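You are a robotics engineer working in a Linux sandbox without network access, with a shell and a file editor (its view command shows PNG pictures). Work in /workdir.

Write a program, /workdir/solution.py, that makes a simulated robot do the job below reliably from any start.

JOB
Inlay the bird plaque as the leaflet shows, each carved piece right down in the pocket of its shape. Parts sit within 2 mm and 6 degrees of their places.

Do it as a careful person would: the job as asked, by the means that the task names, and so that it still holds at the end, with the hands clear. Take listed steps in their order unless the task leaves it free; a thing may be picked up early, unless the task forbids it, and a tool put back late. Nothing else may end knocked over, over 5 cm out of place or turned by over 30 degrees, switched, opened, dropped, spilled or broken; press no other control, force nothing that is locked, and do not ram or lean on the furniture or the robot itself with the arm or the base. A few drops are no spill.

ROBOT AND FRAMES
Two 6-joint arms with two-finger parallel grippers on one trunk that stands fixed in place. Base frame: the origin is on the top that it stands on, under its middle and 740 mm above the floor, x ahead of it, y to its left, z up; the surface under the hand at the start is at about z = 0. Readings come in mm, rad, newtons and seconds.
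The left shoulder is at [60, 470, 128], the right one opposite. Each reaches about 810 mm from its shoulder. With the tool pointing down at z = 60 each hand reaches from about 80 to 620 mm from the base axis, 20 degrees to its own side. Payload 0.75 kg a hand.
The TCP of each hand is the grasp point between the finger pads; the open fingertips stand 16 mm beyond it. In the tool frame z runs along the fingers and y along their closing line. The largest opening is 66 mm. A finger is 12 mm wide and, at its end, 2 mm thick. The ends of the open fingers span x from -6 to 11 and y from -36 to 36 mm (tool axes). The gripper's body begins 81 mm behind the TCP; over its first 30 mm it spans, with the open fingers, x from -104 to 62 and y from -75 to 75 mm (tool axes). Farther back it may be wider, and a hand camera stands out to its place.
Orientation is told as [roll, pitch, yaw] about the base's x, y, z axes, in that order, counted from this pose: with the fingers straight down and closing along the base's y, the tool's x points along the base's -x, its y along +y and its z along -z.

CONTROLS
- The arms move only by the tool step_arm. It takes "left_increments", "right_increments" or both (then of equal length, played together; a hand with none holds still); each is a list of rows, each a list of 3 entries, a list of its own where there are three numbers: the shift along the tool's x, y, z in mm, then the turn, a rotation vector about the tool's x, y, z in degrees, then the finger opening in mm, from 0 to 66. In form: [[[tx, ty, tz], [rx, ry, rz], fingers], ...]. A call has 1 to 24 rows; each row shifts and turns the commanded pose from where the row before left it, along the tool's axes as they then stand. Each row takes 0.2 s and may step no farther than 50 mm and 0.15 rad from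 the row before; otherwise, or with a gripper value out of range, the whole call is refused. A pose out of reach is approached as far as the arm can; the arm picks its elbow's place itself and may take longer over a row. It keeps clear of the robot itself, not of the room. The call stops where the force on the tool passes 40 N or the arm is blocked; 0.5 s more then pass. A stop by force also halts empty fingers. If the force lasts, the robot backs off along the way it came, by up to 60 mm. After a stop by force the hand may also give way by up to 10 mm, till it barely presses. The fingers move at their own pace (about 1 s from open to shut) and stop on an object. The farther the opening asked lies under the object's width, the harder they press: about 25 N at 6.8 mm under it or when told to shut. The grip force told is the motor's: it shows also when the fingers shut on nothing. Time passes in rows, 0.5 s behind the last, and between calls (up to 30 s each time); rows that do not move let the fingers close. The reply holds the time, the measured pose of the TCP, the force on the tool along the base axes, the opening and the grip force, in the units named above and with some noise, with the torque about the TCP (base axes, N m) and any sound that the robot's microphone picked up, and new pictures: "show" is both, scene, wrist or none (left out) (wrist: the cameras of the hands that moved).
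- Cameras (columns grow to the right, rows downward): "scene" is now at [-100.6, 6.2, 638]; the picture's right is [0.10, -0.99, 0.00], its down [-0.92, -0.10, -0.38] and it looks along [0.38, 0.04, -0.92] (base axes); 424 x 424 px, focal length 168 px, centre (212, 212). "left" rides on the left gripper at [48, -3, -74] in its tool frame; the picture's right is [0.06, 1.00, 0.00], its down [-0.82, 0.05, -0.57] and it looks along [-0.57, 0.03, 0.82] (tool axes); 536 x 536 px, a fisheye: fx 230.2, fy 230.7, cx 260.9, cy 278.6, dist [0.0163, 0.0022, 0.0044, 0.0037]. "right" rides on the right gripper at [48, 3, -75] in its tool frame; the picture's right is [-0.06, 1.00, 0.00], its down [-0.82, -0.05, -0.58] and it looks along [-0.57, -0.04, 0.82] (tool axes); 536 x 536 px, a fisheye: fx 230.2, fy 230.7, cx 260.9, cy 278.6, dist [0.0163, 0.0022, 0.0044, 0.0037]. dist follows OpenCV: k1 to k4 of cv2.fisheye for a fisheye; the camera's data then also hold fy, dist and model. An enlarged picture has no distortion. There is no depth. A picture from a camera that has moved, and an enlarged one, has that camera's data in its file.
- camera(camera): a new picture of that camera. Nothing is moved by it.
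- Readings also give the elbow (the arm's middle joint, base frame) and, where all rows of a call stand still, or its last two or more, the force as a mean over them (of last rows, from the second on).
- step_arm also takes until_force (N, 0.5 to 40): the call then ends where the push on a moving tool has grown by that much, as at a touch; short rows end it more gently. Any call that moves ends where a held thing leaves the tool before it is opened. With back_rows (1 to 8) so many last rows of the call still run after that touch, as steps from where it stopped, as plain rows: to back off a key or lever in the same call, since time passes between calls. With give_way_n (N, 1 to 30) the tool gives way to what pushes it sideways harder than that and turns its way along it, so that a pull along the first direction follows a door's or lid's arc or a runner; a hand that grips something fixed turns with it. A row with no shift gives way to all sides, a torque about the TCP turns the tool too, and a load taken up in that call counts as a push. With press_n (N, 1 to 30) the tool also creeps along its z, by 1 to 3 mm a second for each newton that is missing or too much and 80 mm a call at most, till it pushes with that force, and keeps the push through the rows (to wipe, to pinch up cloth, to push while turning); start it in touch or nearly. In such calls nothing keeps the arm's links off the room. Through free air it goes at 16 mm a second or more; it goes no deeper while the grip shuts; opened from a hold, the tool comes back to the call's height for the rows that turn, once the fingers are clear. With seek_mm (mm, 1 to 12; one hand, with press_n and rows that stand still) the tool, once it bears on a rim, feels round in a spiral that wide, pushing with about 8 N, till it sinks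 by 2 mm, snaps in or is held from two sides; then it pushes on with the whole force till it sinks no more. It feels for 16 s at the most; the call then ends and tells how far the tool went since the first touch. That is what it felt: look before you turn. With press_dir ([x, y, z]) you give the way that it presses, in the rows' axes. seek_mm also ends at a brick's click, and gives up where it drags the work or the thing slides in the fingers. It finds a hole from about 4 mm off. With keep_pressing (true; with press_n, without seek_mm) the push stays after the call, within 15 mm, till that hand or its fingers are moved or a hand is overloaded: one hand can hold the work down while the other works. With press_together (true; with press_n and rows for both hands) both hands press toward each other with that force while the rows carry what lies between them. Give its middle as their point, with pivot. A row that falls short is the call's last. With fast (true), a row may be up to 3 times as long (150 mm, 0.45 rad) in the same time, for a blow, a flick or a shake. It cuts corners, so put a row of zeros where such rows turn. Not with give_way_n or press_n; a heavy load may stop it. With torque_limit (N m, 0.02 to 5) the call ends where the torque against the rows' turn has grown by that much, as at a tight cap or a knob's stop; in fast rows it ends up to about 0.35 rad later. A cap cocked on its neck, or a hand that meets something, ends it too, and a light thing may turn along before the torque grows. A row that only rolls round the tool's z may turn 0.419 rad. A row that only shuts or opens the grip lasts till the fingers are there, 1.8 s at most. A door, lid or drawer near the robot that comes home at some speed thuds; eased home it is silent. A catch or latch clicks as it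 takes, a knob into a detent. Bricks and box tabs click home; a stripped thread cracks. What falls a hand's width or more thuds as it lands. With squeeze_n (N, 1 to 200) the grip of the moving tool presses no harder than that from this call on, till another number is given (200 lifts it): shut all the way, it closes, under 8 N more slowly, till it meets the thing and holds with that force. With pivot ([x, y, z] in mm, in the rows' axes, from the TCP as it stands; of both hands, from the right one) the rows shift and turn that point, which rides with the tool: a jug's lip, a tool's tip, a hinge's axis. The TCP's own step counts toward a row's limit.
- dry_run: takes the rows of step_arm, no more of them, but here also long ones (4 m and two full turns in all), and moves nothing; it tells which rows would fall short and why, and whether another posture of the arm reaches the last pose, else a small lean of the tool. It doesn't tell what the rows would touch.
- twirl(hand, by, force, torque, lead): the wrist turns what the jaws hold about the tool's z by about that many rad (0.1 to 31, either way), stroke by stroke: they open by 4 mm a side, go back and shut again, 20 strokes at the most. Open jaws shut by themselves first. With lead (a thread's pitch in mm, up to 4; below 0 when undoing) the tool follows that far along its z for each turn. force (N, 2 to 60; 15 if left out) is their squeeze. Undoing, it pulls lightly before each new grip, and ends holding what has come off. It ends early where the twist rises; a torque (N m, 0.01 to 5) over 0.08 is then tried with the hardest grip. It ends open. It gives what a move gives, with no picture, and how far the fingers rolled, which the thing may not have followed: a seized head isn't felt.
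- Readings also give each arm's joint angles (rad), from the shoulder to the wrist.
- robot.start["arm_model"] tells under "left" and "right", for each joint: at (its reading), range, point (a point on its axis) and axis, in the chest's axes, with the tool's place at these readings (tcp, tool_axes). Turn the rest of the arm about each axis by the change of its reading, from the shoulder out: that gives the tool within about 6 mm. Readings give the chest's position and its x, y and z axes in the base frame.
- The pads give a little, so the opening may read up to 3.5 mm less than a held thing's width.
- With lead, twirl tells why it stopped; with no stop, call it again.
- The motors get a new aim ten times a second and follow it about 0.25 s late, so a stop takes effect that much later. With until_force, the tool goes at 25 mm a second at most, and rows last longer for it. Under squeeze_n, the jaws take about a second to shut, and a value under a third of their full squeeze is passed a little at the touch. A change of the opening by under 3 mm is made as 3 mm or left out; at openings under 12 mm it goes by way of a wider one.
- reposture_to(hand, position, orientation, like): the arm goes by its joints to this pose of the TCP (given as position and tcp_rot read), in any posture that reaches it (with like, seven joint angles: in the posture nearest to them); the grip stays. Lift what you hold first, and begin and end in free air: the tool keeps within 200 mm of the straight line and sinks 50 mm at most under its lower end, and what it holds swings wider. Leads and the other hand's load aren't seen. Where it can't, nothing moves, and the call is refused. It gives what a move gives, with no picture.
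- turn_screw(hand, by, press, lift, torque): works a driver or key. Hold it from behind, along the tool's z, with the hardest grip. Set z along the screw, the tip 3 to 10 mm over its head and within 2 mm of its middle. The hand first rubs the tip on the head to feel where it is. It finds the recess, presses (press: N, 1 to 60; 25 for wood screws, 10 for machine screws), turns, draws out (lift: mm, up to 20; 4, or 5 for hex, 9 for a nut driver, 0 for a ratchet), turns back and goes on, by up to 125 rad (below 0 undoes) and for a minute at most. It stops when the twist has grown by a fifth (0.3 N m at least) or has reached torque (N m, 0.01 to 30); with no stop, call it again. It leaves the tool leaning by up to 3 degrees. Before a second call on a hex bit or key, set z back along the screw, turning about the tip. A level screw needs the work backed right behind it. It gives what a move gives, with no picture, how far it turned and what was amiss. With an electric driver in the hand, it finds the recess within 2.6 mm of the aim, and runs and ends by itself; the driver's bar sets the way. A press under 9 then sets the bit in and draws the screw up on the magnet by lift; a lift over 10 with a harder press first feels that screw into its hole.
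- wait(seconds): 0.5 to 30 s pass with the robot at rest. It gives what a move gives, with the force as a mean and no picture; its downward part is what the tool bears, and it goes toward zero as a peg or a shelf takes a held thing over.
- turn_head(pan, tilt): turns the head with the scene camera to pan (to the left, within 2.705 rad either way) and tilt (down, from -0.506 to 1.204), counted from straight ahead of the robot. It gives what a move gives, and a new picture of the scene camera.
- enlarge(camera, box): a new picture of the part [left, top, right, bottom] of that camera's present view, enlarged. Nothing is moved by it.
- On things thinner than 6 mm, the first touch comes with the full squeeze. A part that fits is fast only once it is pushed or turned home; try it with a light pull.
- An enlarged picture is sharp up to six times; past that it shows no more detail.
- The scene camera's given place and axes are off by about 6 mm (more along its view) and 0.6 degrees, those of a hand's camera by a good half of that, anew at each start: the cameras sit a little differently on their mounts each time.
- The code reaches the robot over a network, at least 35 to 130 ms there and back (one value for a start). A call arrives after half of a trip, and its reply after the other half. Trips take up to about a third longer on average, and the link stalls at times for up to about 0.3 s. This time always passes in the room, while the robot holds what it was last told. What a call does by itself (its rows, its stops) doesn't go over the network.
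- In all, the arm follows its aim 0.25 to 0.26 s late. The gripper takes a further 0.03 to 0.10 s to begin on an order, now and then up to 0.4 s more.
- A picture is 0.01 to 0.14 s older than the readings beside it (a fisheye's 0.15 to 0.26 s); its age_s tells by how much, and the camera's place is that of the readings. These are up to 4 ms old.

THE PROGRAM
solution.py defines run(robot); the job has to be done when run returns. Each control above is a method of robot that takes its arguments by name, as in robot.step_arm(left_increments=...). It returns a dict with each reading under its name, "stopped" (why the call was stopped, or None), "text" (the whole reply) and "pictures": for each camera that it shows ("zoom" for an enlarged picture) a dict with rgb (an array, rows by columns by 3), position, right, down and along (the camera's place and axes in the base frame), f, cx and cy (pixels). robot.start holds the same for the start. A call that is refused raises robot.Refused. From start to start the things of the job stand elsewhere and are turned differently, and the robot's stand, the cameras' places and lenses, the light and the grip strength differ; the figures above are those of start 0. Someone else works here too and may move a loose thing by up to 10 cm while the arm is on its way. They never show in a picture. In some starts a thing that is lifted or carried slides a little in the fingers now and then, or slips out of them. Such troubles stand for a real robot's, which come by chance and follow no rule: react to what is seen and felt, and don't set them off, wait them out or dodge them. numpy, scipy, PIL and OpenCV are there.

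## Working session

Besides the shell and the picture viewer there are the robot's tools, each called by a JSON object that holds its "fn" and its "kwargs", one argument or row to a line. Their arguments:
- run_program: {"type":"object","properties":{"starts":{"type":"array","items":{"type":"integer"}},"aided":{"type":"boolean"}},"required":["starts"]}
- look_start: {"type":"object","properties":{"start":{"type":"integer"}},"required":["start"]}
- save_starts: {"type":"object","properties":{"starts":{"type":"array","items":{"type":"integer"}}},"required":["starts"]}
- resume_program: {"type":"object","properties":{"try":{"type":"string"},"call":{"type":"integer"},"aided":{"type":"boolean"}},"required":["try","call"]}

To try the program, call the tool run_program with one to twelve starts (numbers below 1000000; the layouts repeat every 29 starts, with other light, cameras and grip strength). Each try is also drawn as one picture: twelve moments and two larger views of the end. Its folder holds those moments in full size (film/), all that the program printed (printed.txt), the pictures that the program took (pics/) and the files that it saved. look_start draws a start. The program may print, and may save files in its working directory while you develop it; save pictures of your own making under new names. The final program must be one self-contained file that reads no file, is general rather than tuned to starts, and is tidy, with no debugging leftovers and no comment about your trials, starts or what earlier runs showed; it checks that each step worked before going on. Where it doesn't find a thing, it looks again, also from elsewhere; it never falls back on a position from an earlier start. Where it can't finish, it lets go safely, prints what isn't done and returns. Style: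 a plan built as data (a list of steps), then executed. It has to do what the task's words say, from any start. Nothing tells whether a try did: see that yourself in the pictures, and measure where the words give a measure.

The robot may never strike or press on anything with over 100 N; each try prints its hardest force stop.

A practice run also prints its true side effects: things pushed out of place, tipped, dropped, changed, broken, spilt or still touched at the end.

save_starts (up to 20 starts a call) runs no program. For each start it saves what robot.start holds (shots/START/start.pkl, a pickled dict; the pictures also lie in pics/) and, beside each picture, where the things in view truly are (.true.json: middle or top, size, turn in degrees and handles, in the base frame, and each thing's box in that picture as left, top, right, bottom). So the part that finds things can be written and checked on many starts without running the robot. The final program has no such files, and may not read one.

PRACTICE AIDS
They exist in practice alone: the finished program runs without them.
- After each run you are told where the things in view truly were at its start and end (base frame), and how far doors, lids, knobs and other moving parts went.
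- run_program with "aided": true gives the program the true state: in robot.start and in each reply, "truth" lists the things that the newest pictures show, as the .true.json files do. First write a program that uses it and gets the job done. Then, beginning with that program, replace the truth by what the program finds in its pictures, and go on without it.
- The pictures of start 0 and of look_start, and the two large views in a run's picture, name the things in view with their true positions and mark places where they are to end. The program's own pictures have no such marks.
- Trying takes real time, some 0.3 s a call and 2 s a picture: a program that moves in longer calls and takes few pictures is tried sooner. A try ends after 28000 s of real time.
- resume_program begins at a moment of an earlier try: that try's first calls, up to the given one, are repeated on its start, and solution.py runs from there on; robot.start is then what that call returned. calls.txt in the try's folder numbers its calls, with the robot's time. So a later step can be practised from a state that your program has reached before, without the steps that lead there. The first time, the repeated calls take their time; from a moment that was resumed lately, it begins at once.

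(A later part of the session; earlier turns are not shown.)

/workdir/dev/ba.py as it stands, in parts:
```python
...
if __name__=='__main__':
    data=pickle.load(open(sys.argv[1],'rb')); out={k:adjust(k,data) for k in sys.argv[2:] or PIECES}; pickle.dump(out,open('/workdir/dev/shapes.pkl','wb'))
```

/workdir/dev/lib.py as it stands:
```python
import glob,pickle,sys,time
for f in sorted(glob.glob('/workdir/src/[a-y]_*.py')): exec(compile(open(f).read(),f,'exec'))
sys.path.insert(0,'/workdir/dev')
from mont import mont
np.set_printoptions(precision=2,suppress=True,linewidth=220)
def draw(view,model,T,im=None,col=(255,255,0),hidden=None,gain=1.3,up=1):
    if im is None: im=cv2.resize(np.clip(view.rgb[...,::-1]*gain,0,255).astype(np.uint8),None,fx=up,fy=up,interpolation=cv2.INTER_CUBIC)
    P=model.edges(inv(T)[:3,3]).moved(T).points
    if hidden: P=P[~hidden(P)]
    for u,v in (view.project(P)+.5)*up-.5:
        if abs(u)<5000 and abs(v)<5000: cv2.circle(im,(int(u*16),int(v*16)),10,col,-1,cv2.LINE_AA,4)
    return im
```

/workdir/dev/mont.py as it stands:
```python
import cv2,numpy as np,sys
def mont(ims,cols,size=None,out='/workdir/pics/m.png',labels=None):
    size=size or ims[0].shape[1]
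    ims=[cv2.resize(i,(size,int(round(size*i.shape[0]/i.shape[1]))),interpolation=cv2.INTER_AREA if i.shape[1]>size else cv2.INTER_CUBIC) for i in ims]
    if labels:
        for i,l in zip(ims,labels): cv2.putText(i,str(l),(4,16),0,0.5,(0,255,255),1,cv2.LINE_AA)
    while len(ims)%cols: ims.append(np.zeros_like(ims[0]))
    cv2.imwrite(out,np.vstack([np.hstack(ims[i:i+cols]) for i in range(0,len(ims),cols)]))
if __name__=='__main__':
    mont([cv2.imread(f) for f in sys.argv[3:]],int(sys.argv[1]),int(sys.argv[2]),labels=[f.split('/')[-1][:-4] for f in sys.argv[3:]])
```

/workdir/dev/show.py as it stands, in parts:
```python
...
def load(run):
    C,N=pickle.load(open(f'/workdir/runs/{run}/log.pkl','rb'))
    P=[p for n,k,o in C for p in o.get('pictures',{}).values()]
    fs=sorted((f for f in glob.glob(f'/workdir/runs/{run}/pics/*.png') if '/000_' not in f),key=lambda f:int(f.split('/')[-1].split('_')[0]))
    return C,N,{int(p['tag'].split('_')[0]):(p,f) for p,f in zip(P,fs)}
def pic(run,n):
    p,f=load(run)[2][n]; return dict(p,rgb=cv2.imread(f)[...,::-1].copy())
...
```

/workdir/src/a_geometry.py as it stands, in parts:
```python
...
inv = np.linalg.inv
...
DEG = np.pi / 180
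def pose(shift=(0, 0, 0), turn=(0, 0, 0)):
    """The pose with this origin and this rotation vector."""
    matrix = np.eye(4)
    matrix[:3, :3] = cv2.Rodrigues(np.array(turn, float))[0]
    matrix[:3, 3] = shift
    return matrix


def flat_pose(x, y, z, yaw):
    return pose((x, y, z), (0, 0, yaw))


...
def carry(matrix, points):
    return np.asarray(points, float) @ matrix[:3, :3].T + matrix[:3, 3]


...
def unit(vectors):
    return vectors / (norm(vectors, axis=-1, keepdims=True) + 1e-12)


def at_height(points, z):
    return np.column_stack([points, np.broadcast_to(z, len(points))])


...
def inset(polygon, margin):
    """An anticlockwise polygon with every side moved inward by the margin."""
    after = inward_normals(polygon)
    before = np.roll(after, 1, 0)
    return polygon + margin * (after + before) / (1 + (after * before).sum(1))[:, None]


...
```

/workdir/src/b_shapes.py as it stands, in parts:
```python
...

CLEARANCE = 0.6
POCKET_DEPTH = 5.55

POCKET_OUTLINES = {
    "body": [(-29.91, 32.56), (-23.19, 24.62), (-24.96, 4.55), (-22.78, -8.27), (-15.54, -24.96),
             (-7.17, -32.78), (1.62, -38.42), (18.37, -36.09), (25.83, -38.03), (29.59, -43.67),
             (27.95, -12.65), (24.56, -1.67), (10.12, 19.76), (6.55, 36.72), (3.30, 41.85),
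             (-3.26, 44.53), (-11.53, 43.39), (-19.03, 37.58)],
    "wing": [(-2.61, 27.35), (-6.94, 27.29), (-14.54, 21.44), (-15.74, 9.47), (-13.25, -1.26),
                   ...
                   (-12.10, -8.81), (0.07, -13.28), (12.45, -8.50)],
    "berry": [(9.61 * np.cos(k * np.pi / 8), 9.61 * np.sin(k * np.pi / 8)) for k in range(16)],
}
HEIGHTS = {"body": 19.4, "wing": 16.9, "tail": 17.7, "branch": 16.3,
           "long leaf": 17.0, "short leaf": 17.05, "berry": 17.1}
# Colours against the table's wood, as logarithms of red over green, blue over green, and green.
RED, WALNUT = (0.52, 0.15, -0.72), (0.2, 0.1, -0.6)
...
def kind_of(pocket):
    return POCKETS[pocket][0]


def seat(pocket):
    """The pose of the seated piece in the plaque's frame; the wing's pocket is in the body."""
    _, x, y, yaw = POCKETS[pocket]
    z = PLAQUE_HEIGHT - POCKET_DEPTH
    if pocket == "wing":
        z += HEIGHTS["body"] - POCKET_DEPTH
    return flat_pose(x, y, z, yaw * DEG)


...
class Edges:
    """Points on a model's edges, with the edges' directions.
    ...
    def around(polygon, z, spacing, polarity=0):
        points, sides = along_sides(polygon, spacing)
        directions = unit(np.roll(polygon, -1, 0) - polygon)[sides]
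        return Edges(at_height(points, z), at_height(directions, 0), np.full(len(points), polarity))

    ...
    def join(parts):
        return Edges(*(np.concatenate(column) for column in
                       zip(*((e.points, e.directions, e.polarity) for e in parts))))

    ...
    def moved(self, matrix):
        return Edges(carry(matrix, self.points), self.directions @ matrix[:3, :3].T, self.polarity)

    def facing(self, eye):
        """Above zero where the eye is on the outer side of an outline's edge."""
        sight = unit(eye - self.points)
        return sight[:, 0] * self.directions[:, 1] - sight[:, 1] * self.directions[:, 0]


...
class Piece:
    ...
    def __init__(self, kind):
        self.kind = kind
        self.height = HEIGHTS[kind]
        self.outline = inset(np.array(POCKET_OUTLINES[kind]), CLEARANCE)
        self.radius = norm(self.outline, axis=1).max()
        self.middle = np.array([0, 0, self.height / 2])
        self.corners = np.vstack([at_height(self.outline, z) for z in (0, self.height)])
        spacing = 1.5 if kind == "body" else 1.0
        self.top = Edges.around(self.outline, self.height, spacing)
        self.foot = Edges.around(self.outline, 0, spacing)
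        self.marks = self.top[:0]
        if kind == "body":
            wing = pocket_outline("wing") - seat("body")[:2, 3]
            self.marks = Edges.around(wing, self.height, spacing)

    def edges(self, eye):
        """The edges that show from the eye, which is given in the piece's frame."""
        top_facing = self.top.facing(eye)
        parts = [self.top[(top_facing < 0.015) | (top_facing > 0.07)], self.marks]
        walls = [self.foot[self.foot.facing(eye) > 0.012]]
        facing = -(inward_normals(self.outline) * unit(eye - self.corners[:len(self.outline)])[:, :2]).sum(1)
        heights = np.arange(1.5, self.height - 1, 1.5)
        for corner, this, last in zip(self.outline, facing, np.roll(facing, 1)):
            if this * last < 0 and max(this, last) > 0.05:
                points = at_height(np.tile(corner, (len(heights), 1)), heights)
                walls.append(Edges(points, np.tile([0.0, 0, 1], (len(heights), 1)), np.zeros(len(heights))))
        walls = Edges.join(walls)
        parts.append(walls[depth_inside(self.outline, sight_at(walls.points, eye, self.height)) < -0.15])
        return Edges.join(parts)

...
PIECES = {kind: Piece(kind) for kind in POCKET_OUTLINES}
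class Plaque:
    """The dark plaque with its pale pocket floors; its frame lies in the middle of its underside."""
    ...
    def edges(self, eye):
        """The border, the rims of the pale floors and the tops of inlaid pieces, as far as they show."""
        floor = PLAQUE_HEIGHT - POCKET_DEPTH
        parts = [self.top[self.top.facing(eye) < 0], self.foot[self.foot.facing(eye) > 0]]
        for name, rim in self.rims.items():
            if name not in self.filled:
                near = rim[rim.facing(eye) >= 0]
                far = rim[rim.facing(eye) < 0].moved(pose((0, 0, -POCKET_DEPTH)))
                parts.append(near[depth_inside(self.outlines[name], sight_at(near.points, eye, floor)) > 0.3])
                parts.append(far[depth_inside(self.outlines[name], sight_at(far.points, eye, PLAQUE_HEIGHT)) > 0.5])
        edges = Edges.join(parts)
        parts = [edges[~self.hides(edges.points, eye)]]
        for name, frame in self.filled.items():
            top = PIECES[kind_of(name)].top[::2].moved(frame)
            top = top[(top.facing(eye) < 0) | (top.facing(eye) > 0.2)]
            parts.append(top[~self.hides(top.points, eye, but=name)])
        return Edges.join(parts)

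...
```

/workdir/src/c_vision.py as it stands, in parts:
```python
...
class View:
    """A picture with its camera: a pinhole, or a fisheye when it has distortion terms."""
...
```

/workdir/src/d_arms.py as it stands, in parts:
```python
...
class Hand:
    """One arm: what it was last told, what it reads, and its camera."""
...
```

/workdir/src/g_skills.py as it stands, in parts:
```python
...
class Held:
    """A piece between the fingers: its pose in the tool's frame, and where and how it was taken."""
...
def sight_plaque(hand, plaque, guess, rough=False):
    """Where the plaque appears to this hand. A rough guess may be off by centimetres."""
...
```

View /workdir/pics/m.png

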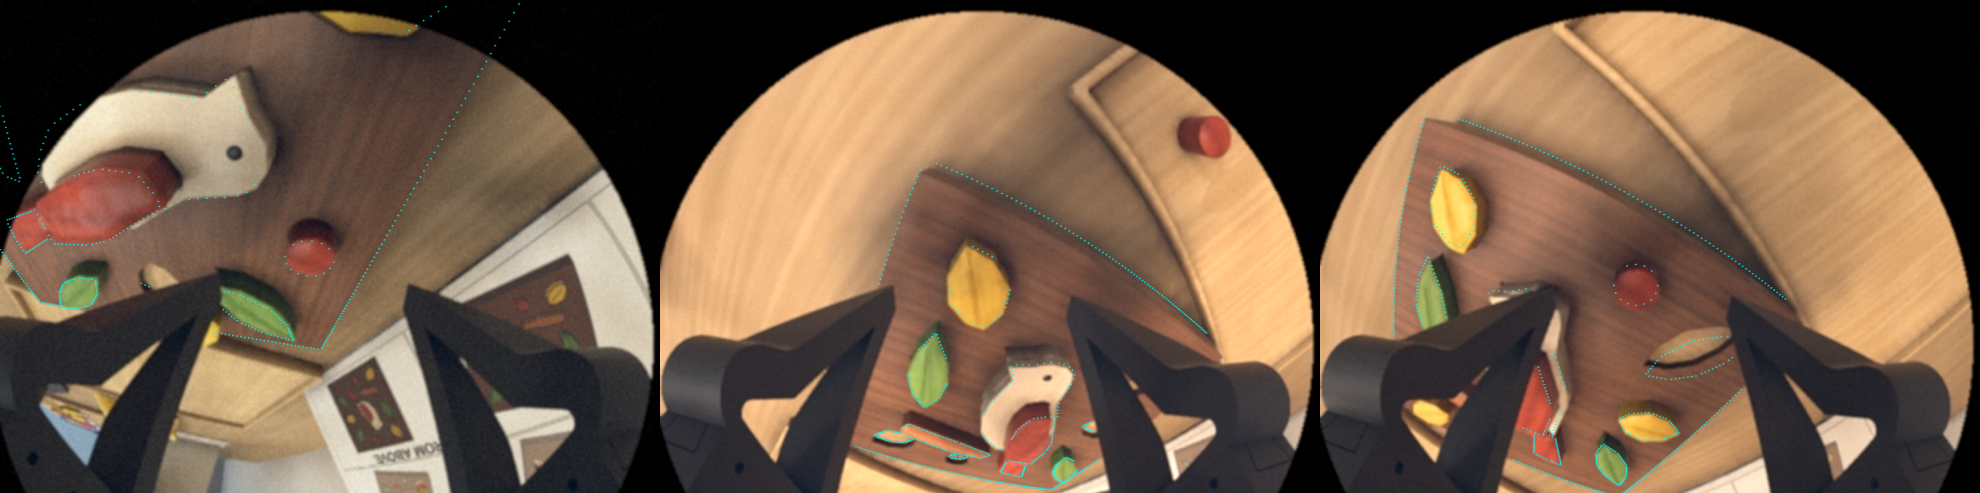

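```bash
cd /workdir; cat > dev/put.py <<'EOF'
import pickle,re,numpy as np,textwrap
S=pickle.load(open('/workdir/dev/shapes.pkl','rb')); f='/workdir/src/b_shapes.py'; s=open(f).read()
t='POCKET_OUTLINES = {\n'
for k,p in S.items():
    if k=='berry': t+='    "berry": [(9.61 * np.cos(k * np.pi / 8), 9.61 * np.sin(k * np.pi / 8)) for k in range(16)],\n'; continue
    head=f'    "{k}": ['; body=', '.join('(%.2f,~%.2f)'%tuple(v) for v in p[:-4].reshape(-1,2))+'],'
    t+=textwrap.fill(body,112,initial_indent=head,subsequent_indent=' '*len(head),break_on_hyphens=False).replace('~',' ')+'\n'
t+='}\n# Each piece\'s carved top: how far it lies within the pocket\'s outline, and the height at which its\n# edge shows on the far side and on the near side.\n'
t+=textwrap.fill(', '.join('"%s":~(%.2f,~%.2f,~%.2f)'%(k.replace(' ','~'),p[-4],p[-2],p[-2]+p[-1]) for k,p in S.items())+'}',112,initial_indent='TOPS = {',subsequent_indent=' '*8).replace('~',' ')+'\n'
s=s[:s.index('POCKET_OUTLINES = {')]+t+s[s.index('# Colours against'):]; open(f,'w').write(s)
EOF
python3 dev/put.py; python3 - <<'EOF'
def sub(f,a,b):
    s=open(f).read(); assert s.count(a)==1,(f,a,s.count(a)); open(f,'w').write(s.replace(a,b))
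B='src/b_shapes.py'
sub(B,"CLEARANCE = 0.6","CLEARANCE = 0.46")
sub(B,'z += HEIGHTS["body"] - POCKET_DEPTH','z += TOPS["body"][1] - POCKET_DEPTH')
sub(B,"        self.height = HEIGHTS[kind]\n","        margin, self.height, near_height = TOPS[kind]\n")
sub(B,"""        self.corners = np.vstack([at_height(self.outline, z) for z in (0, self.height)])
""","""        self.corners = at_height(self.outline, 0)
""")
sub(B,"""        self.top = Edges.around(self.outline, self.height, spacing)
""","""        top = inset(np.array(POCKET_OUTLINES[kind]), margin)
        self.far, self.near = Edges.around(top, self.height, spacing), Edges.around(top, near_height, spacing)
""")
sub(B,"self.marks = self.top[:0]","self.marks = self.foot[:0]")
sub(B,"""    def edges(self, eye):
        \"\"\"The edges that show from the eye, which is given in the piece's frame.\"\"\"
        top_facing = self.top.facing(eye)
        parts = [self.top[(top_facing < 0.015) | (top_facing > 0.07)], self.marks]
""","""    def top(self, eye, least=0.07):
        \"\"\"The top's edges, but for those that run close beside the foot's.\"\"\"
        return Edges.join([self.far[self.far.facing(eye) < 0.015], self.near[self.near.facing(eye) > least]])

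    def edges(self, eye):
        \"\"\"The edges that show from the eye, which is given in the piece's frame.\"\"\"
        parts = [self.top(eye), self.marks]
""")
sub(B,"unit(eye - self.corners[:len(self.outline)])","unit(eye - self.corners)")
sub(B,"""            top = PIECES[kind_of(name)].top[::2].moved(frame)
            top = top[(top.facing(eye) < 0) | (top.facing(eye) > 0.2)]
""","""            top = PIECES[kind_of(name)].top(carry(inv(frame), eye), 0.2).moved(frame)
""")
EOF
sed -n 1,32p src/b_shapes.py
cat > dev/k6.py <<'EOF'
"""replays the plaque sightings of a run with the true fill state"""
from lib import *
import lib,re
from show import load,pic
lib.print=lambda *a,**k:None
last={}
def note(what,view,model,fit,hidden,hand): last.update(fit=fit,view=view,hidden=hidden)
lib.note=note
class H:
    covers=Hand.covers
    def __init__(s,run,n):
        h=n['hand']; s.camera=h['camera']; s.width=h['width']; s.held=h['held'] and Held(*h['held'],None,None); s.v=View(pic(run,int(n['tag'].split('_')[0]))); s.v.pose=n['cam']
    def look(s): return s.v
ims=[];labs=[]
for run in sys.argv[1:]:
    C,N,P=load(run); notes={int(n['tag'].split('_')[0]):n for n in N if n['what']=='plaque'}; filled={}; out=[]; rough=False; cnt={}
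    for l in open(f'/workdir/runs/{run}/log.txt'):
        k=int(l.split()[0][1:])
        if '=====' in l: pocket=l.split('=====')[1].strip()
        if ' survey ' in l:
            m=re.search(r'survey \(array\(\[ *(-?\d+)\., +(-?\d+)\.\]\), (-?\d+)',l); frame=flat_pose(int(m[1]),int(m[2]),0,int(m[3])*DEG) if m else None
        if ' grip ' in l and 'width' in l: rough=True; filled.pop(pocket,None)
        if 'RESULT' in l: filled[pocket]=seat(pocket)
        if 'fit plaque' in l and rough:
            rough=False; cnt[pocket]=cnt.get(pocket,0)+1
            if cnt[pocket]>3: continue
            pl=Plaque(); pl.filled={**filled,**notes[k]['filled']}; h=H(run,notes[k]); t0=time.time()
            try: sight_plaque(h,pl,frame,True)
            except Trouble: pass
            f=last['fit']; off=inv(frame@seat(pocket))@h.v.pose@f.pose@seat(pocket); out.append('%s%d:%d'%(pocket.split()[-1][:2],k,100*f.support))
            if f.support<.72 and len(ims)<12: ims.append(draw(h.v,pl,f.pose,hidden=last['hidden'],up=2,gain=1.1)[:850]); labs.append('%s %d %.2f'%(run[4:],k,f.support))
    print(run,' '.join(out))
if ims: mont(ims,4,490,labels=labs)
EOF
cd dev; time python3 k6.py 014_start2 014_start5 014_start9 014_start19
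```

```text
# ----------------------------------------------------------------------------- the kit's shapes

CLEARANCE = 0.46
POCKET_DEPTH = 5.55

POCKET_OUTLINES = {
    "body": [(-29.92, 32.54), (-23.21, 24.58), (-24.97, 4.55), (-22.72, -8.25), (-15.51, -24.92),
             (-7.15, -32.75), (1.64, -38.50), (18.37, -36.13), (25.84, -38.06), (29.53, -43.66),
             (27.99, -12.62), (24.52, -1.73), (10.12, 19.72), (6.53, 36.67), (3.23, 41.91), (-3.19, 44.57),
             (-11.54, 43.45), (-19.04, 37.62)],
    "wing": [(-2.64, 27.37), (-6.95, 27.33), (-14.63, 21.52), (-15.70, 9.49), (-13.17, -1.27), (-2.56, -24.38),
             (10.21, -23.16), (16.18, -23.70), (15.26, -4.68), (12.08, 4.97)],
    "tail": [(-13.80, 15.89), (-6.54, -12.72), (5.11, -14.61), (16.30, -14.56), (1.88, 15.96)],
    "branch": [(-28.64, 11.65), (-31.90, 3.53), (-29.61, -3.23), (6.85, -9.42), (32.29, -8.59), (35.83, 0.28),
               (8.36, 6.59)],
    "long leaf": [(29.23, -0.25), (15.27, 7.71), (-0.08, 11.26), (-16.26, 7.50), (-27.34, -0.39),
                  (-16.64, -7.83), (-2.22, -10.92), (12.76, -8.33)],
    "short leaf": [(20.07, 0.73), (8.85, 10.41), (-3.35, 12.71), (-13.64, 7.97), (-19.08, 0.73),
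                   (-12.13, -8.80), (0.06, -13.32), (12.58, -8.50)],
    "berry": [(9.61 * np.cos(k * np.pi / 8), 9.61 * np.sin(k * np.pi / 8)) for k in range(16)],
}
# Each piece's carved top: how far it lies within the pocket's outline, and the height at which its
# edge shows on the far side and on the near side.
TOPS = {"body": (0.51, 19.56, 19.81), "wing": (0.48, 16.87, 17.01), "tail": (0.33, 17.90, 18.21),
        "branch": (0.40, 17.35, 16.45), "long leaf": (0.37, 17.01, 17.28), "short leaf": (0.29, 16.84, 16.92),
        "berry": (0.38, 16.79, 17.11)}
# Colours against the table's wood, as logarithms of red over green, blue over green, and green.
RED, WALNUT = (0.52, 0.15, -0.72), (0.2, 0.1, -0.6)
TINTS = {"body": (-0.07, 0.14, 0.19), "wing": RED, "tail": RED, "berry": RED, "branch": (0.24, -0.09, -0.41),
         "long leaf": (-0.35, -0.28, -0.25), "short leaf": (0.0, -0.45, 0.06)}
PLAQUE_HALF, PLAQUE_HEIGHT = 105.0, 24.0
TRAY_FLOOR = 6.3
014_start2 bo22:87 wi58:87 ta117:72 ta159:86 ta250:84 br578:77 br812:77 br854:74 le1146:61 le1190:82 le1231:83 le1276:73 le1319:71 le1364:65 le1664:88 le1705:81 le1761:76 le1802:71 le2057:75 be2099:62 be2150:61 be2185:71 be2227:68
014_start5 bo22:95 wi65:89 ta106:91 ta150:85 ta212:82 br493:76 br539:75 br584:79 le933:83 le980:67 le1026:62 le1071:70 le1311:76 le1353:78 le1396:79 le1709:77 le1755:69 le1801:73 le1846:72 le1975:73 le2014:73 le2066:70 be2357:69 be2404:73 be2447:74 be2482:75
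014_start9 bo22:91 wi65:93 ta115:87 ta158:84 ta204:80 br447:80 br518:78 br557:77 le1045:76 le1083:78 le1390:92 le1528:63 le1603:64 le1669:49 le1826:68 le1861:67 le1896:74 be1965:70 be2008:69 be2047:66 be2091:65
014_start19 bo25:90 wi68:91 ta110:83 br193:87 br417:86 br457:83 le883:81 le949:48 le988:45 le1032:45 le1191:60 le1241:63 le1302:66 le1606:86 le1715:62 le1758:67 le1795:80 be1838:65 be1946:67 be2030:67 be2329:67 be2368:68 be2421:71
real	0m47.724s
user	0m47.462s
sys	0m0.144s
```

View /workdir/pics/m.png

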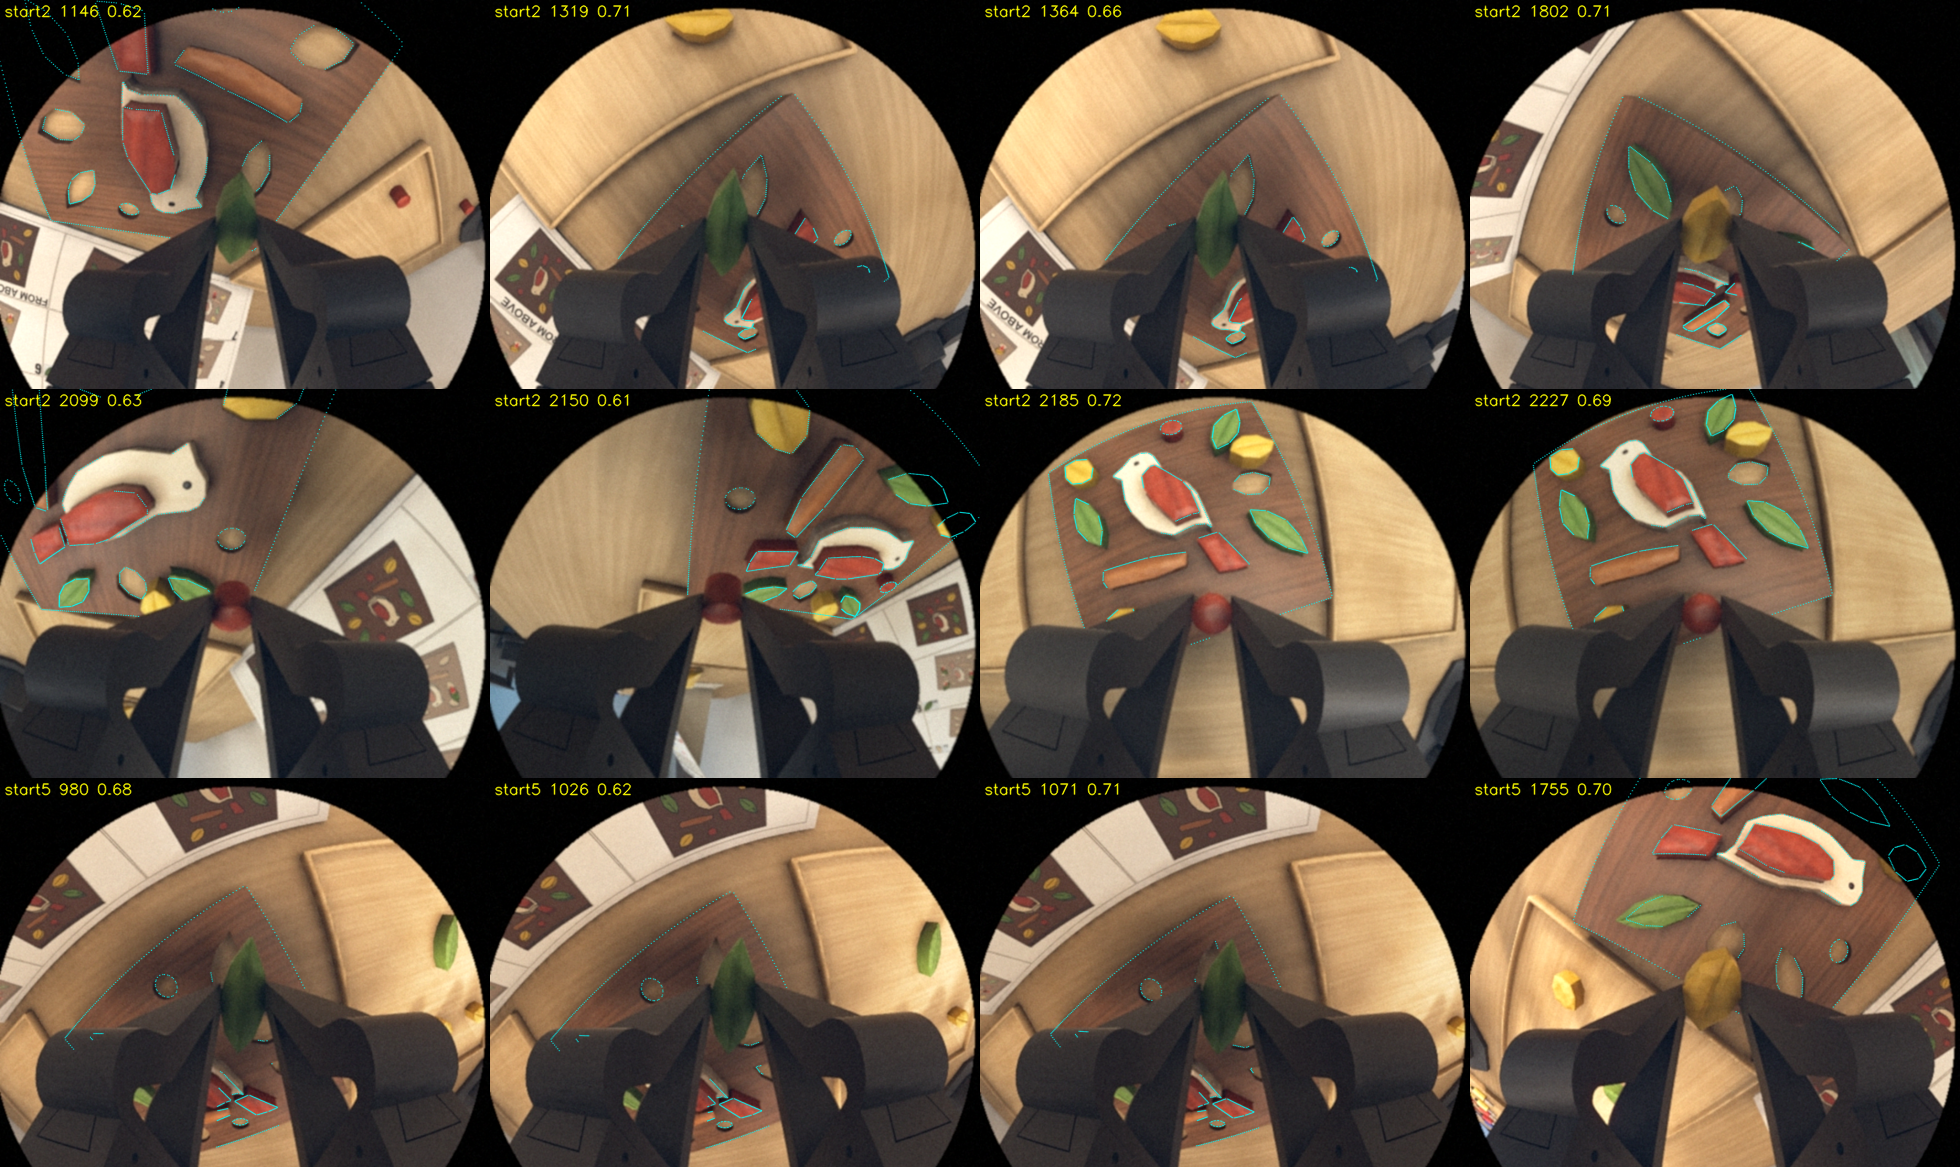

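```bash
cd /workdir/dev; sed -i 's/^            if cnt\[pocket\]>3: continue/            if cnt[pocket]>3 or (ONLY and k not in ONLY): continue/; s/^ims=\[\];labs=\[\]/ims=[];labs=[]; ONLY=[int(a) for a in sys.argv[1:] if a.isdigit()]/; s/^for run in sys.argv\[1:\]:/for run in [a for a in sys.argv[1:] if not a.isdigit()]:/; s/if f.support<.72 and/if (ONLY or f.support<.72) and/; s/mont(ims,4,490,labels=labs)/mont(ims,*((2,980) if ONLY else (4,490)),labels=labs)/; s/pl.filled={\*\*filled,\*\*notes\[k\]\[.filled.\]}/pl.filled={**filled,**({} if run<"015" else notes[k]["filled"])}/' k6.py; python3 k6.py 014_start19 014_start2 949 1191 1364 1802
```

```text
014_start19 le949:50 le1191:58
014_start2 le1364:70 le1802:71
```

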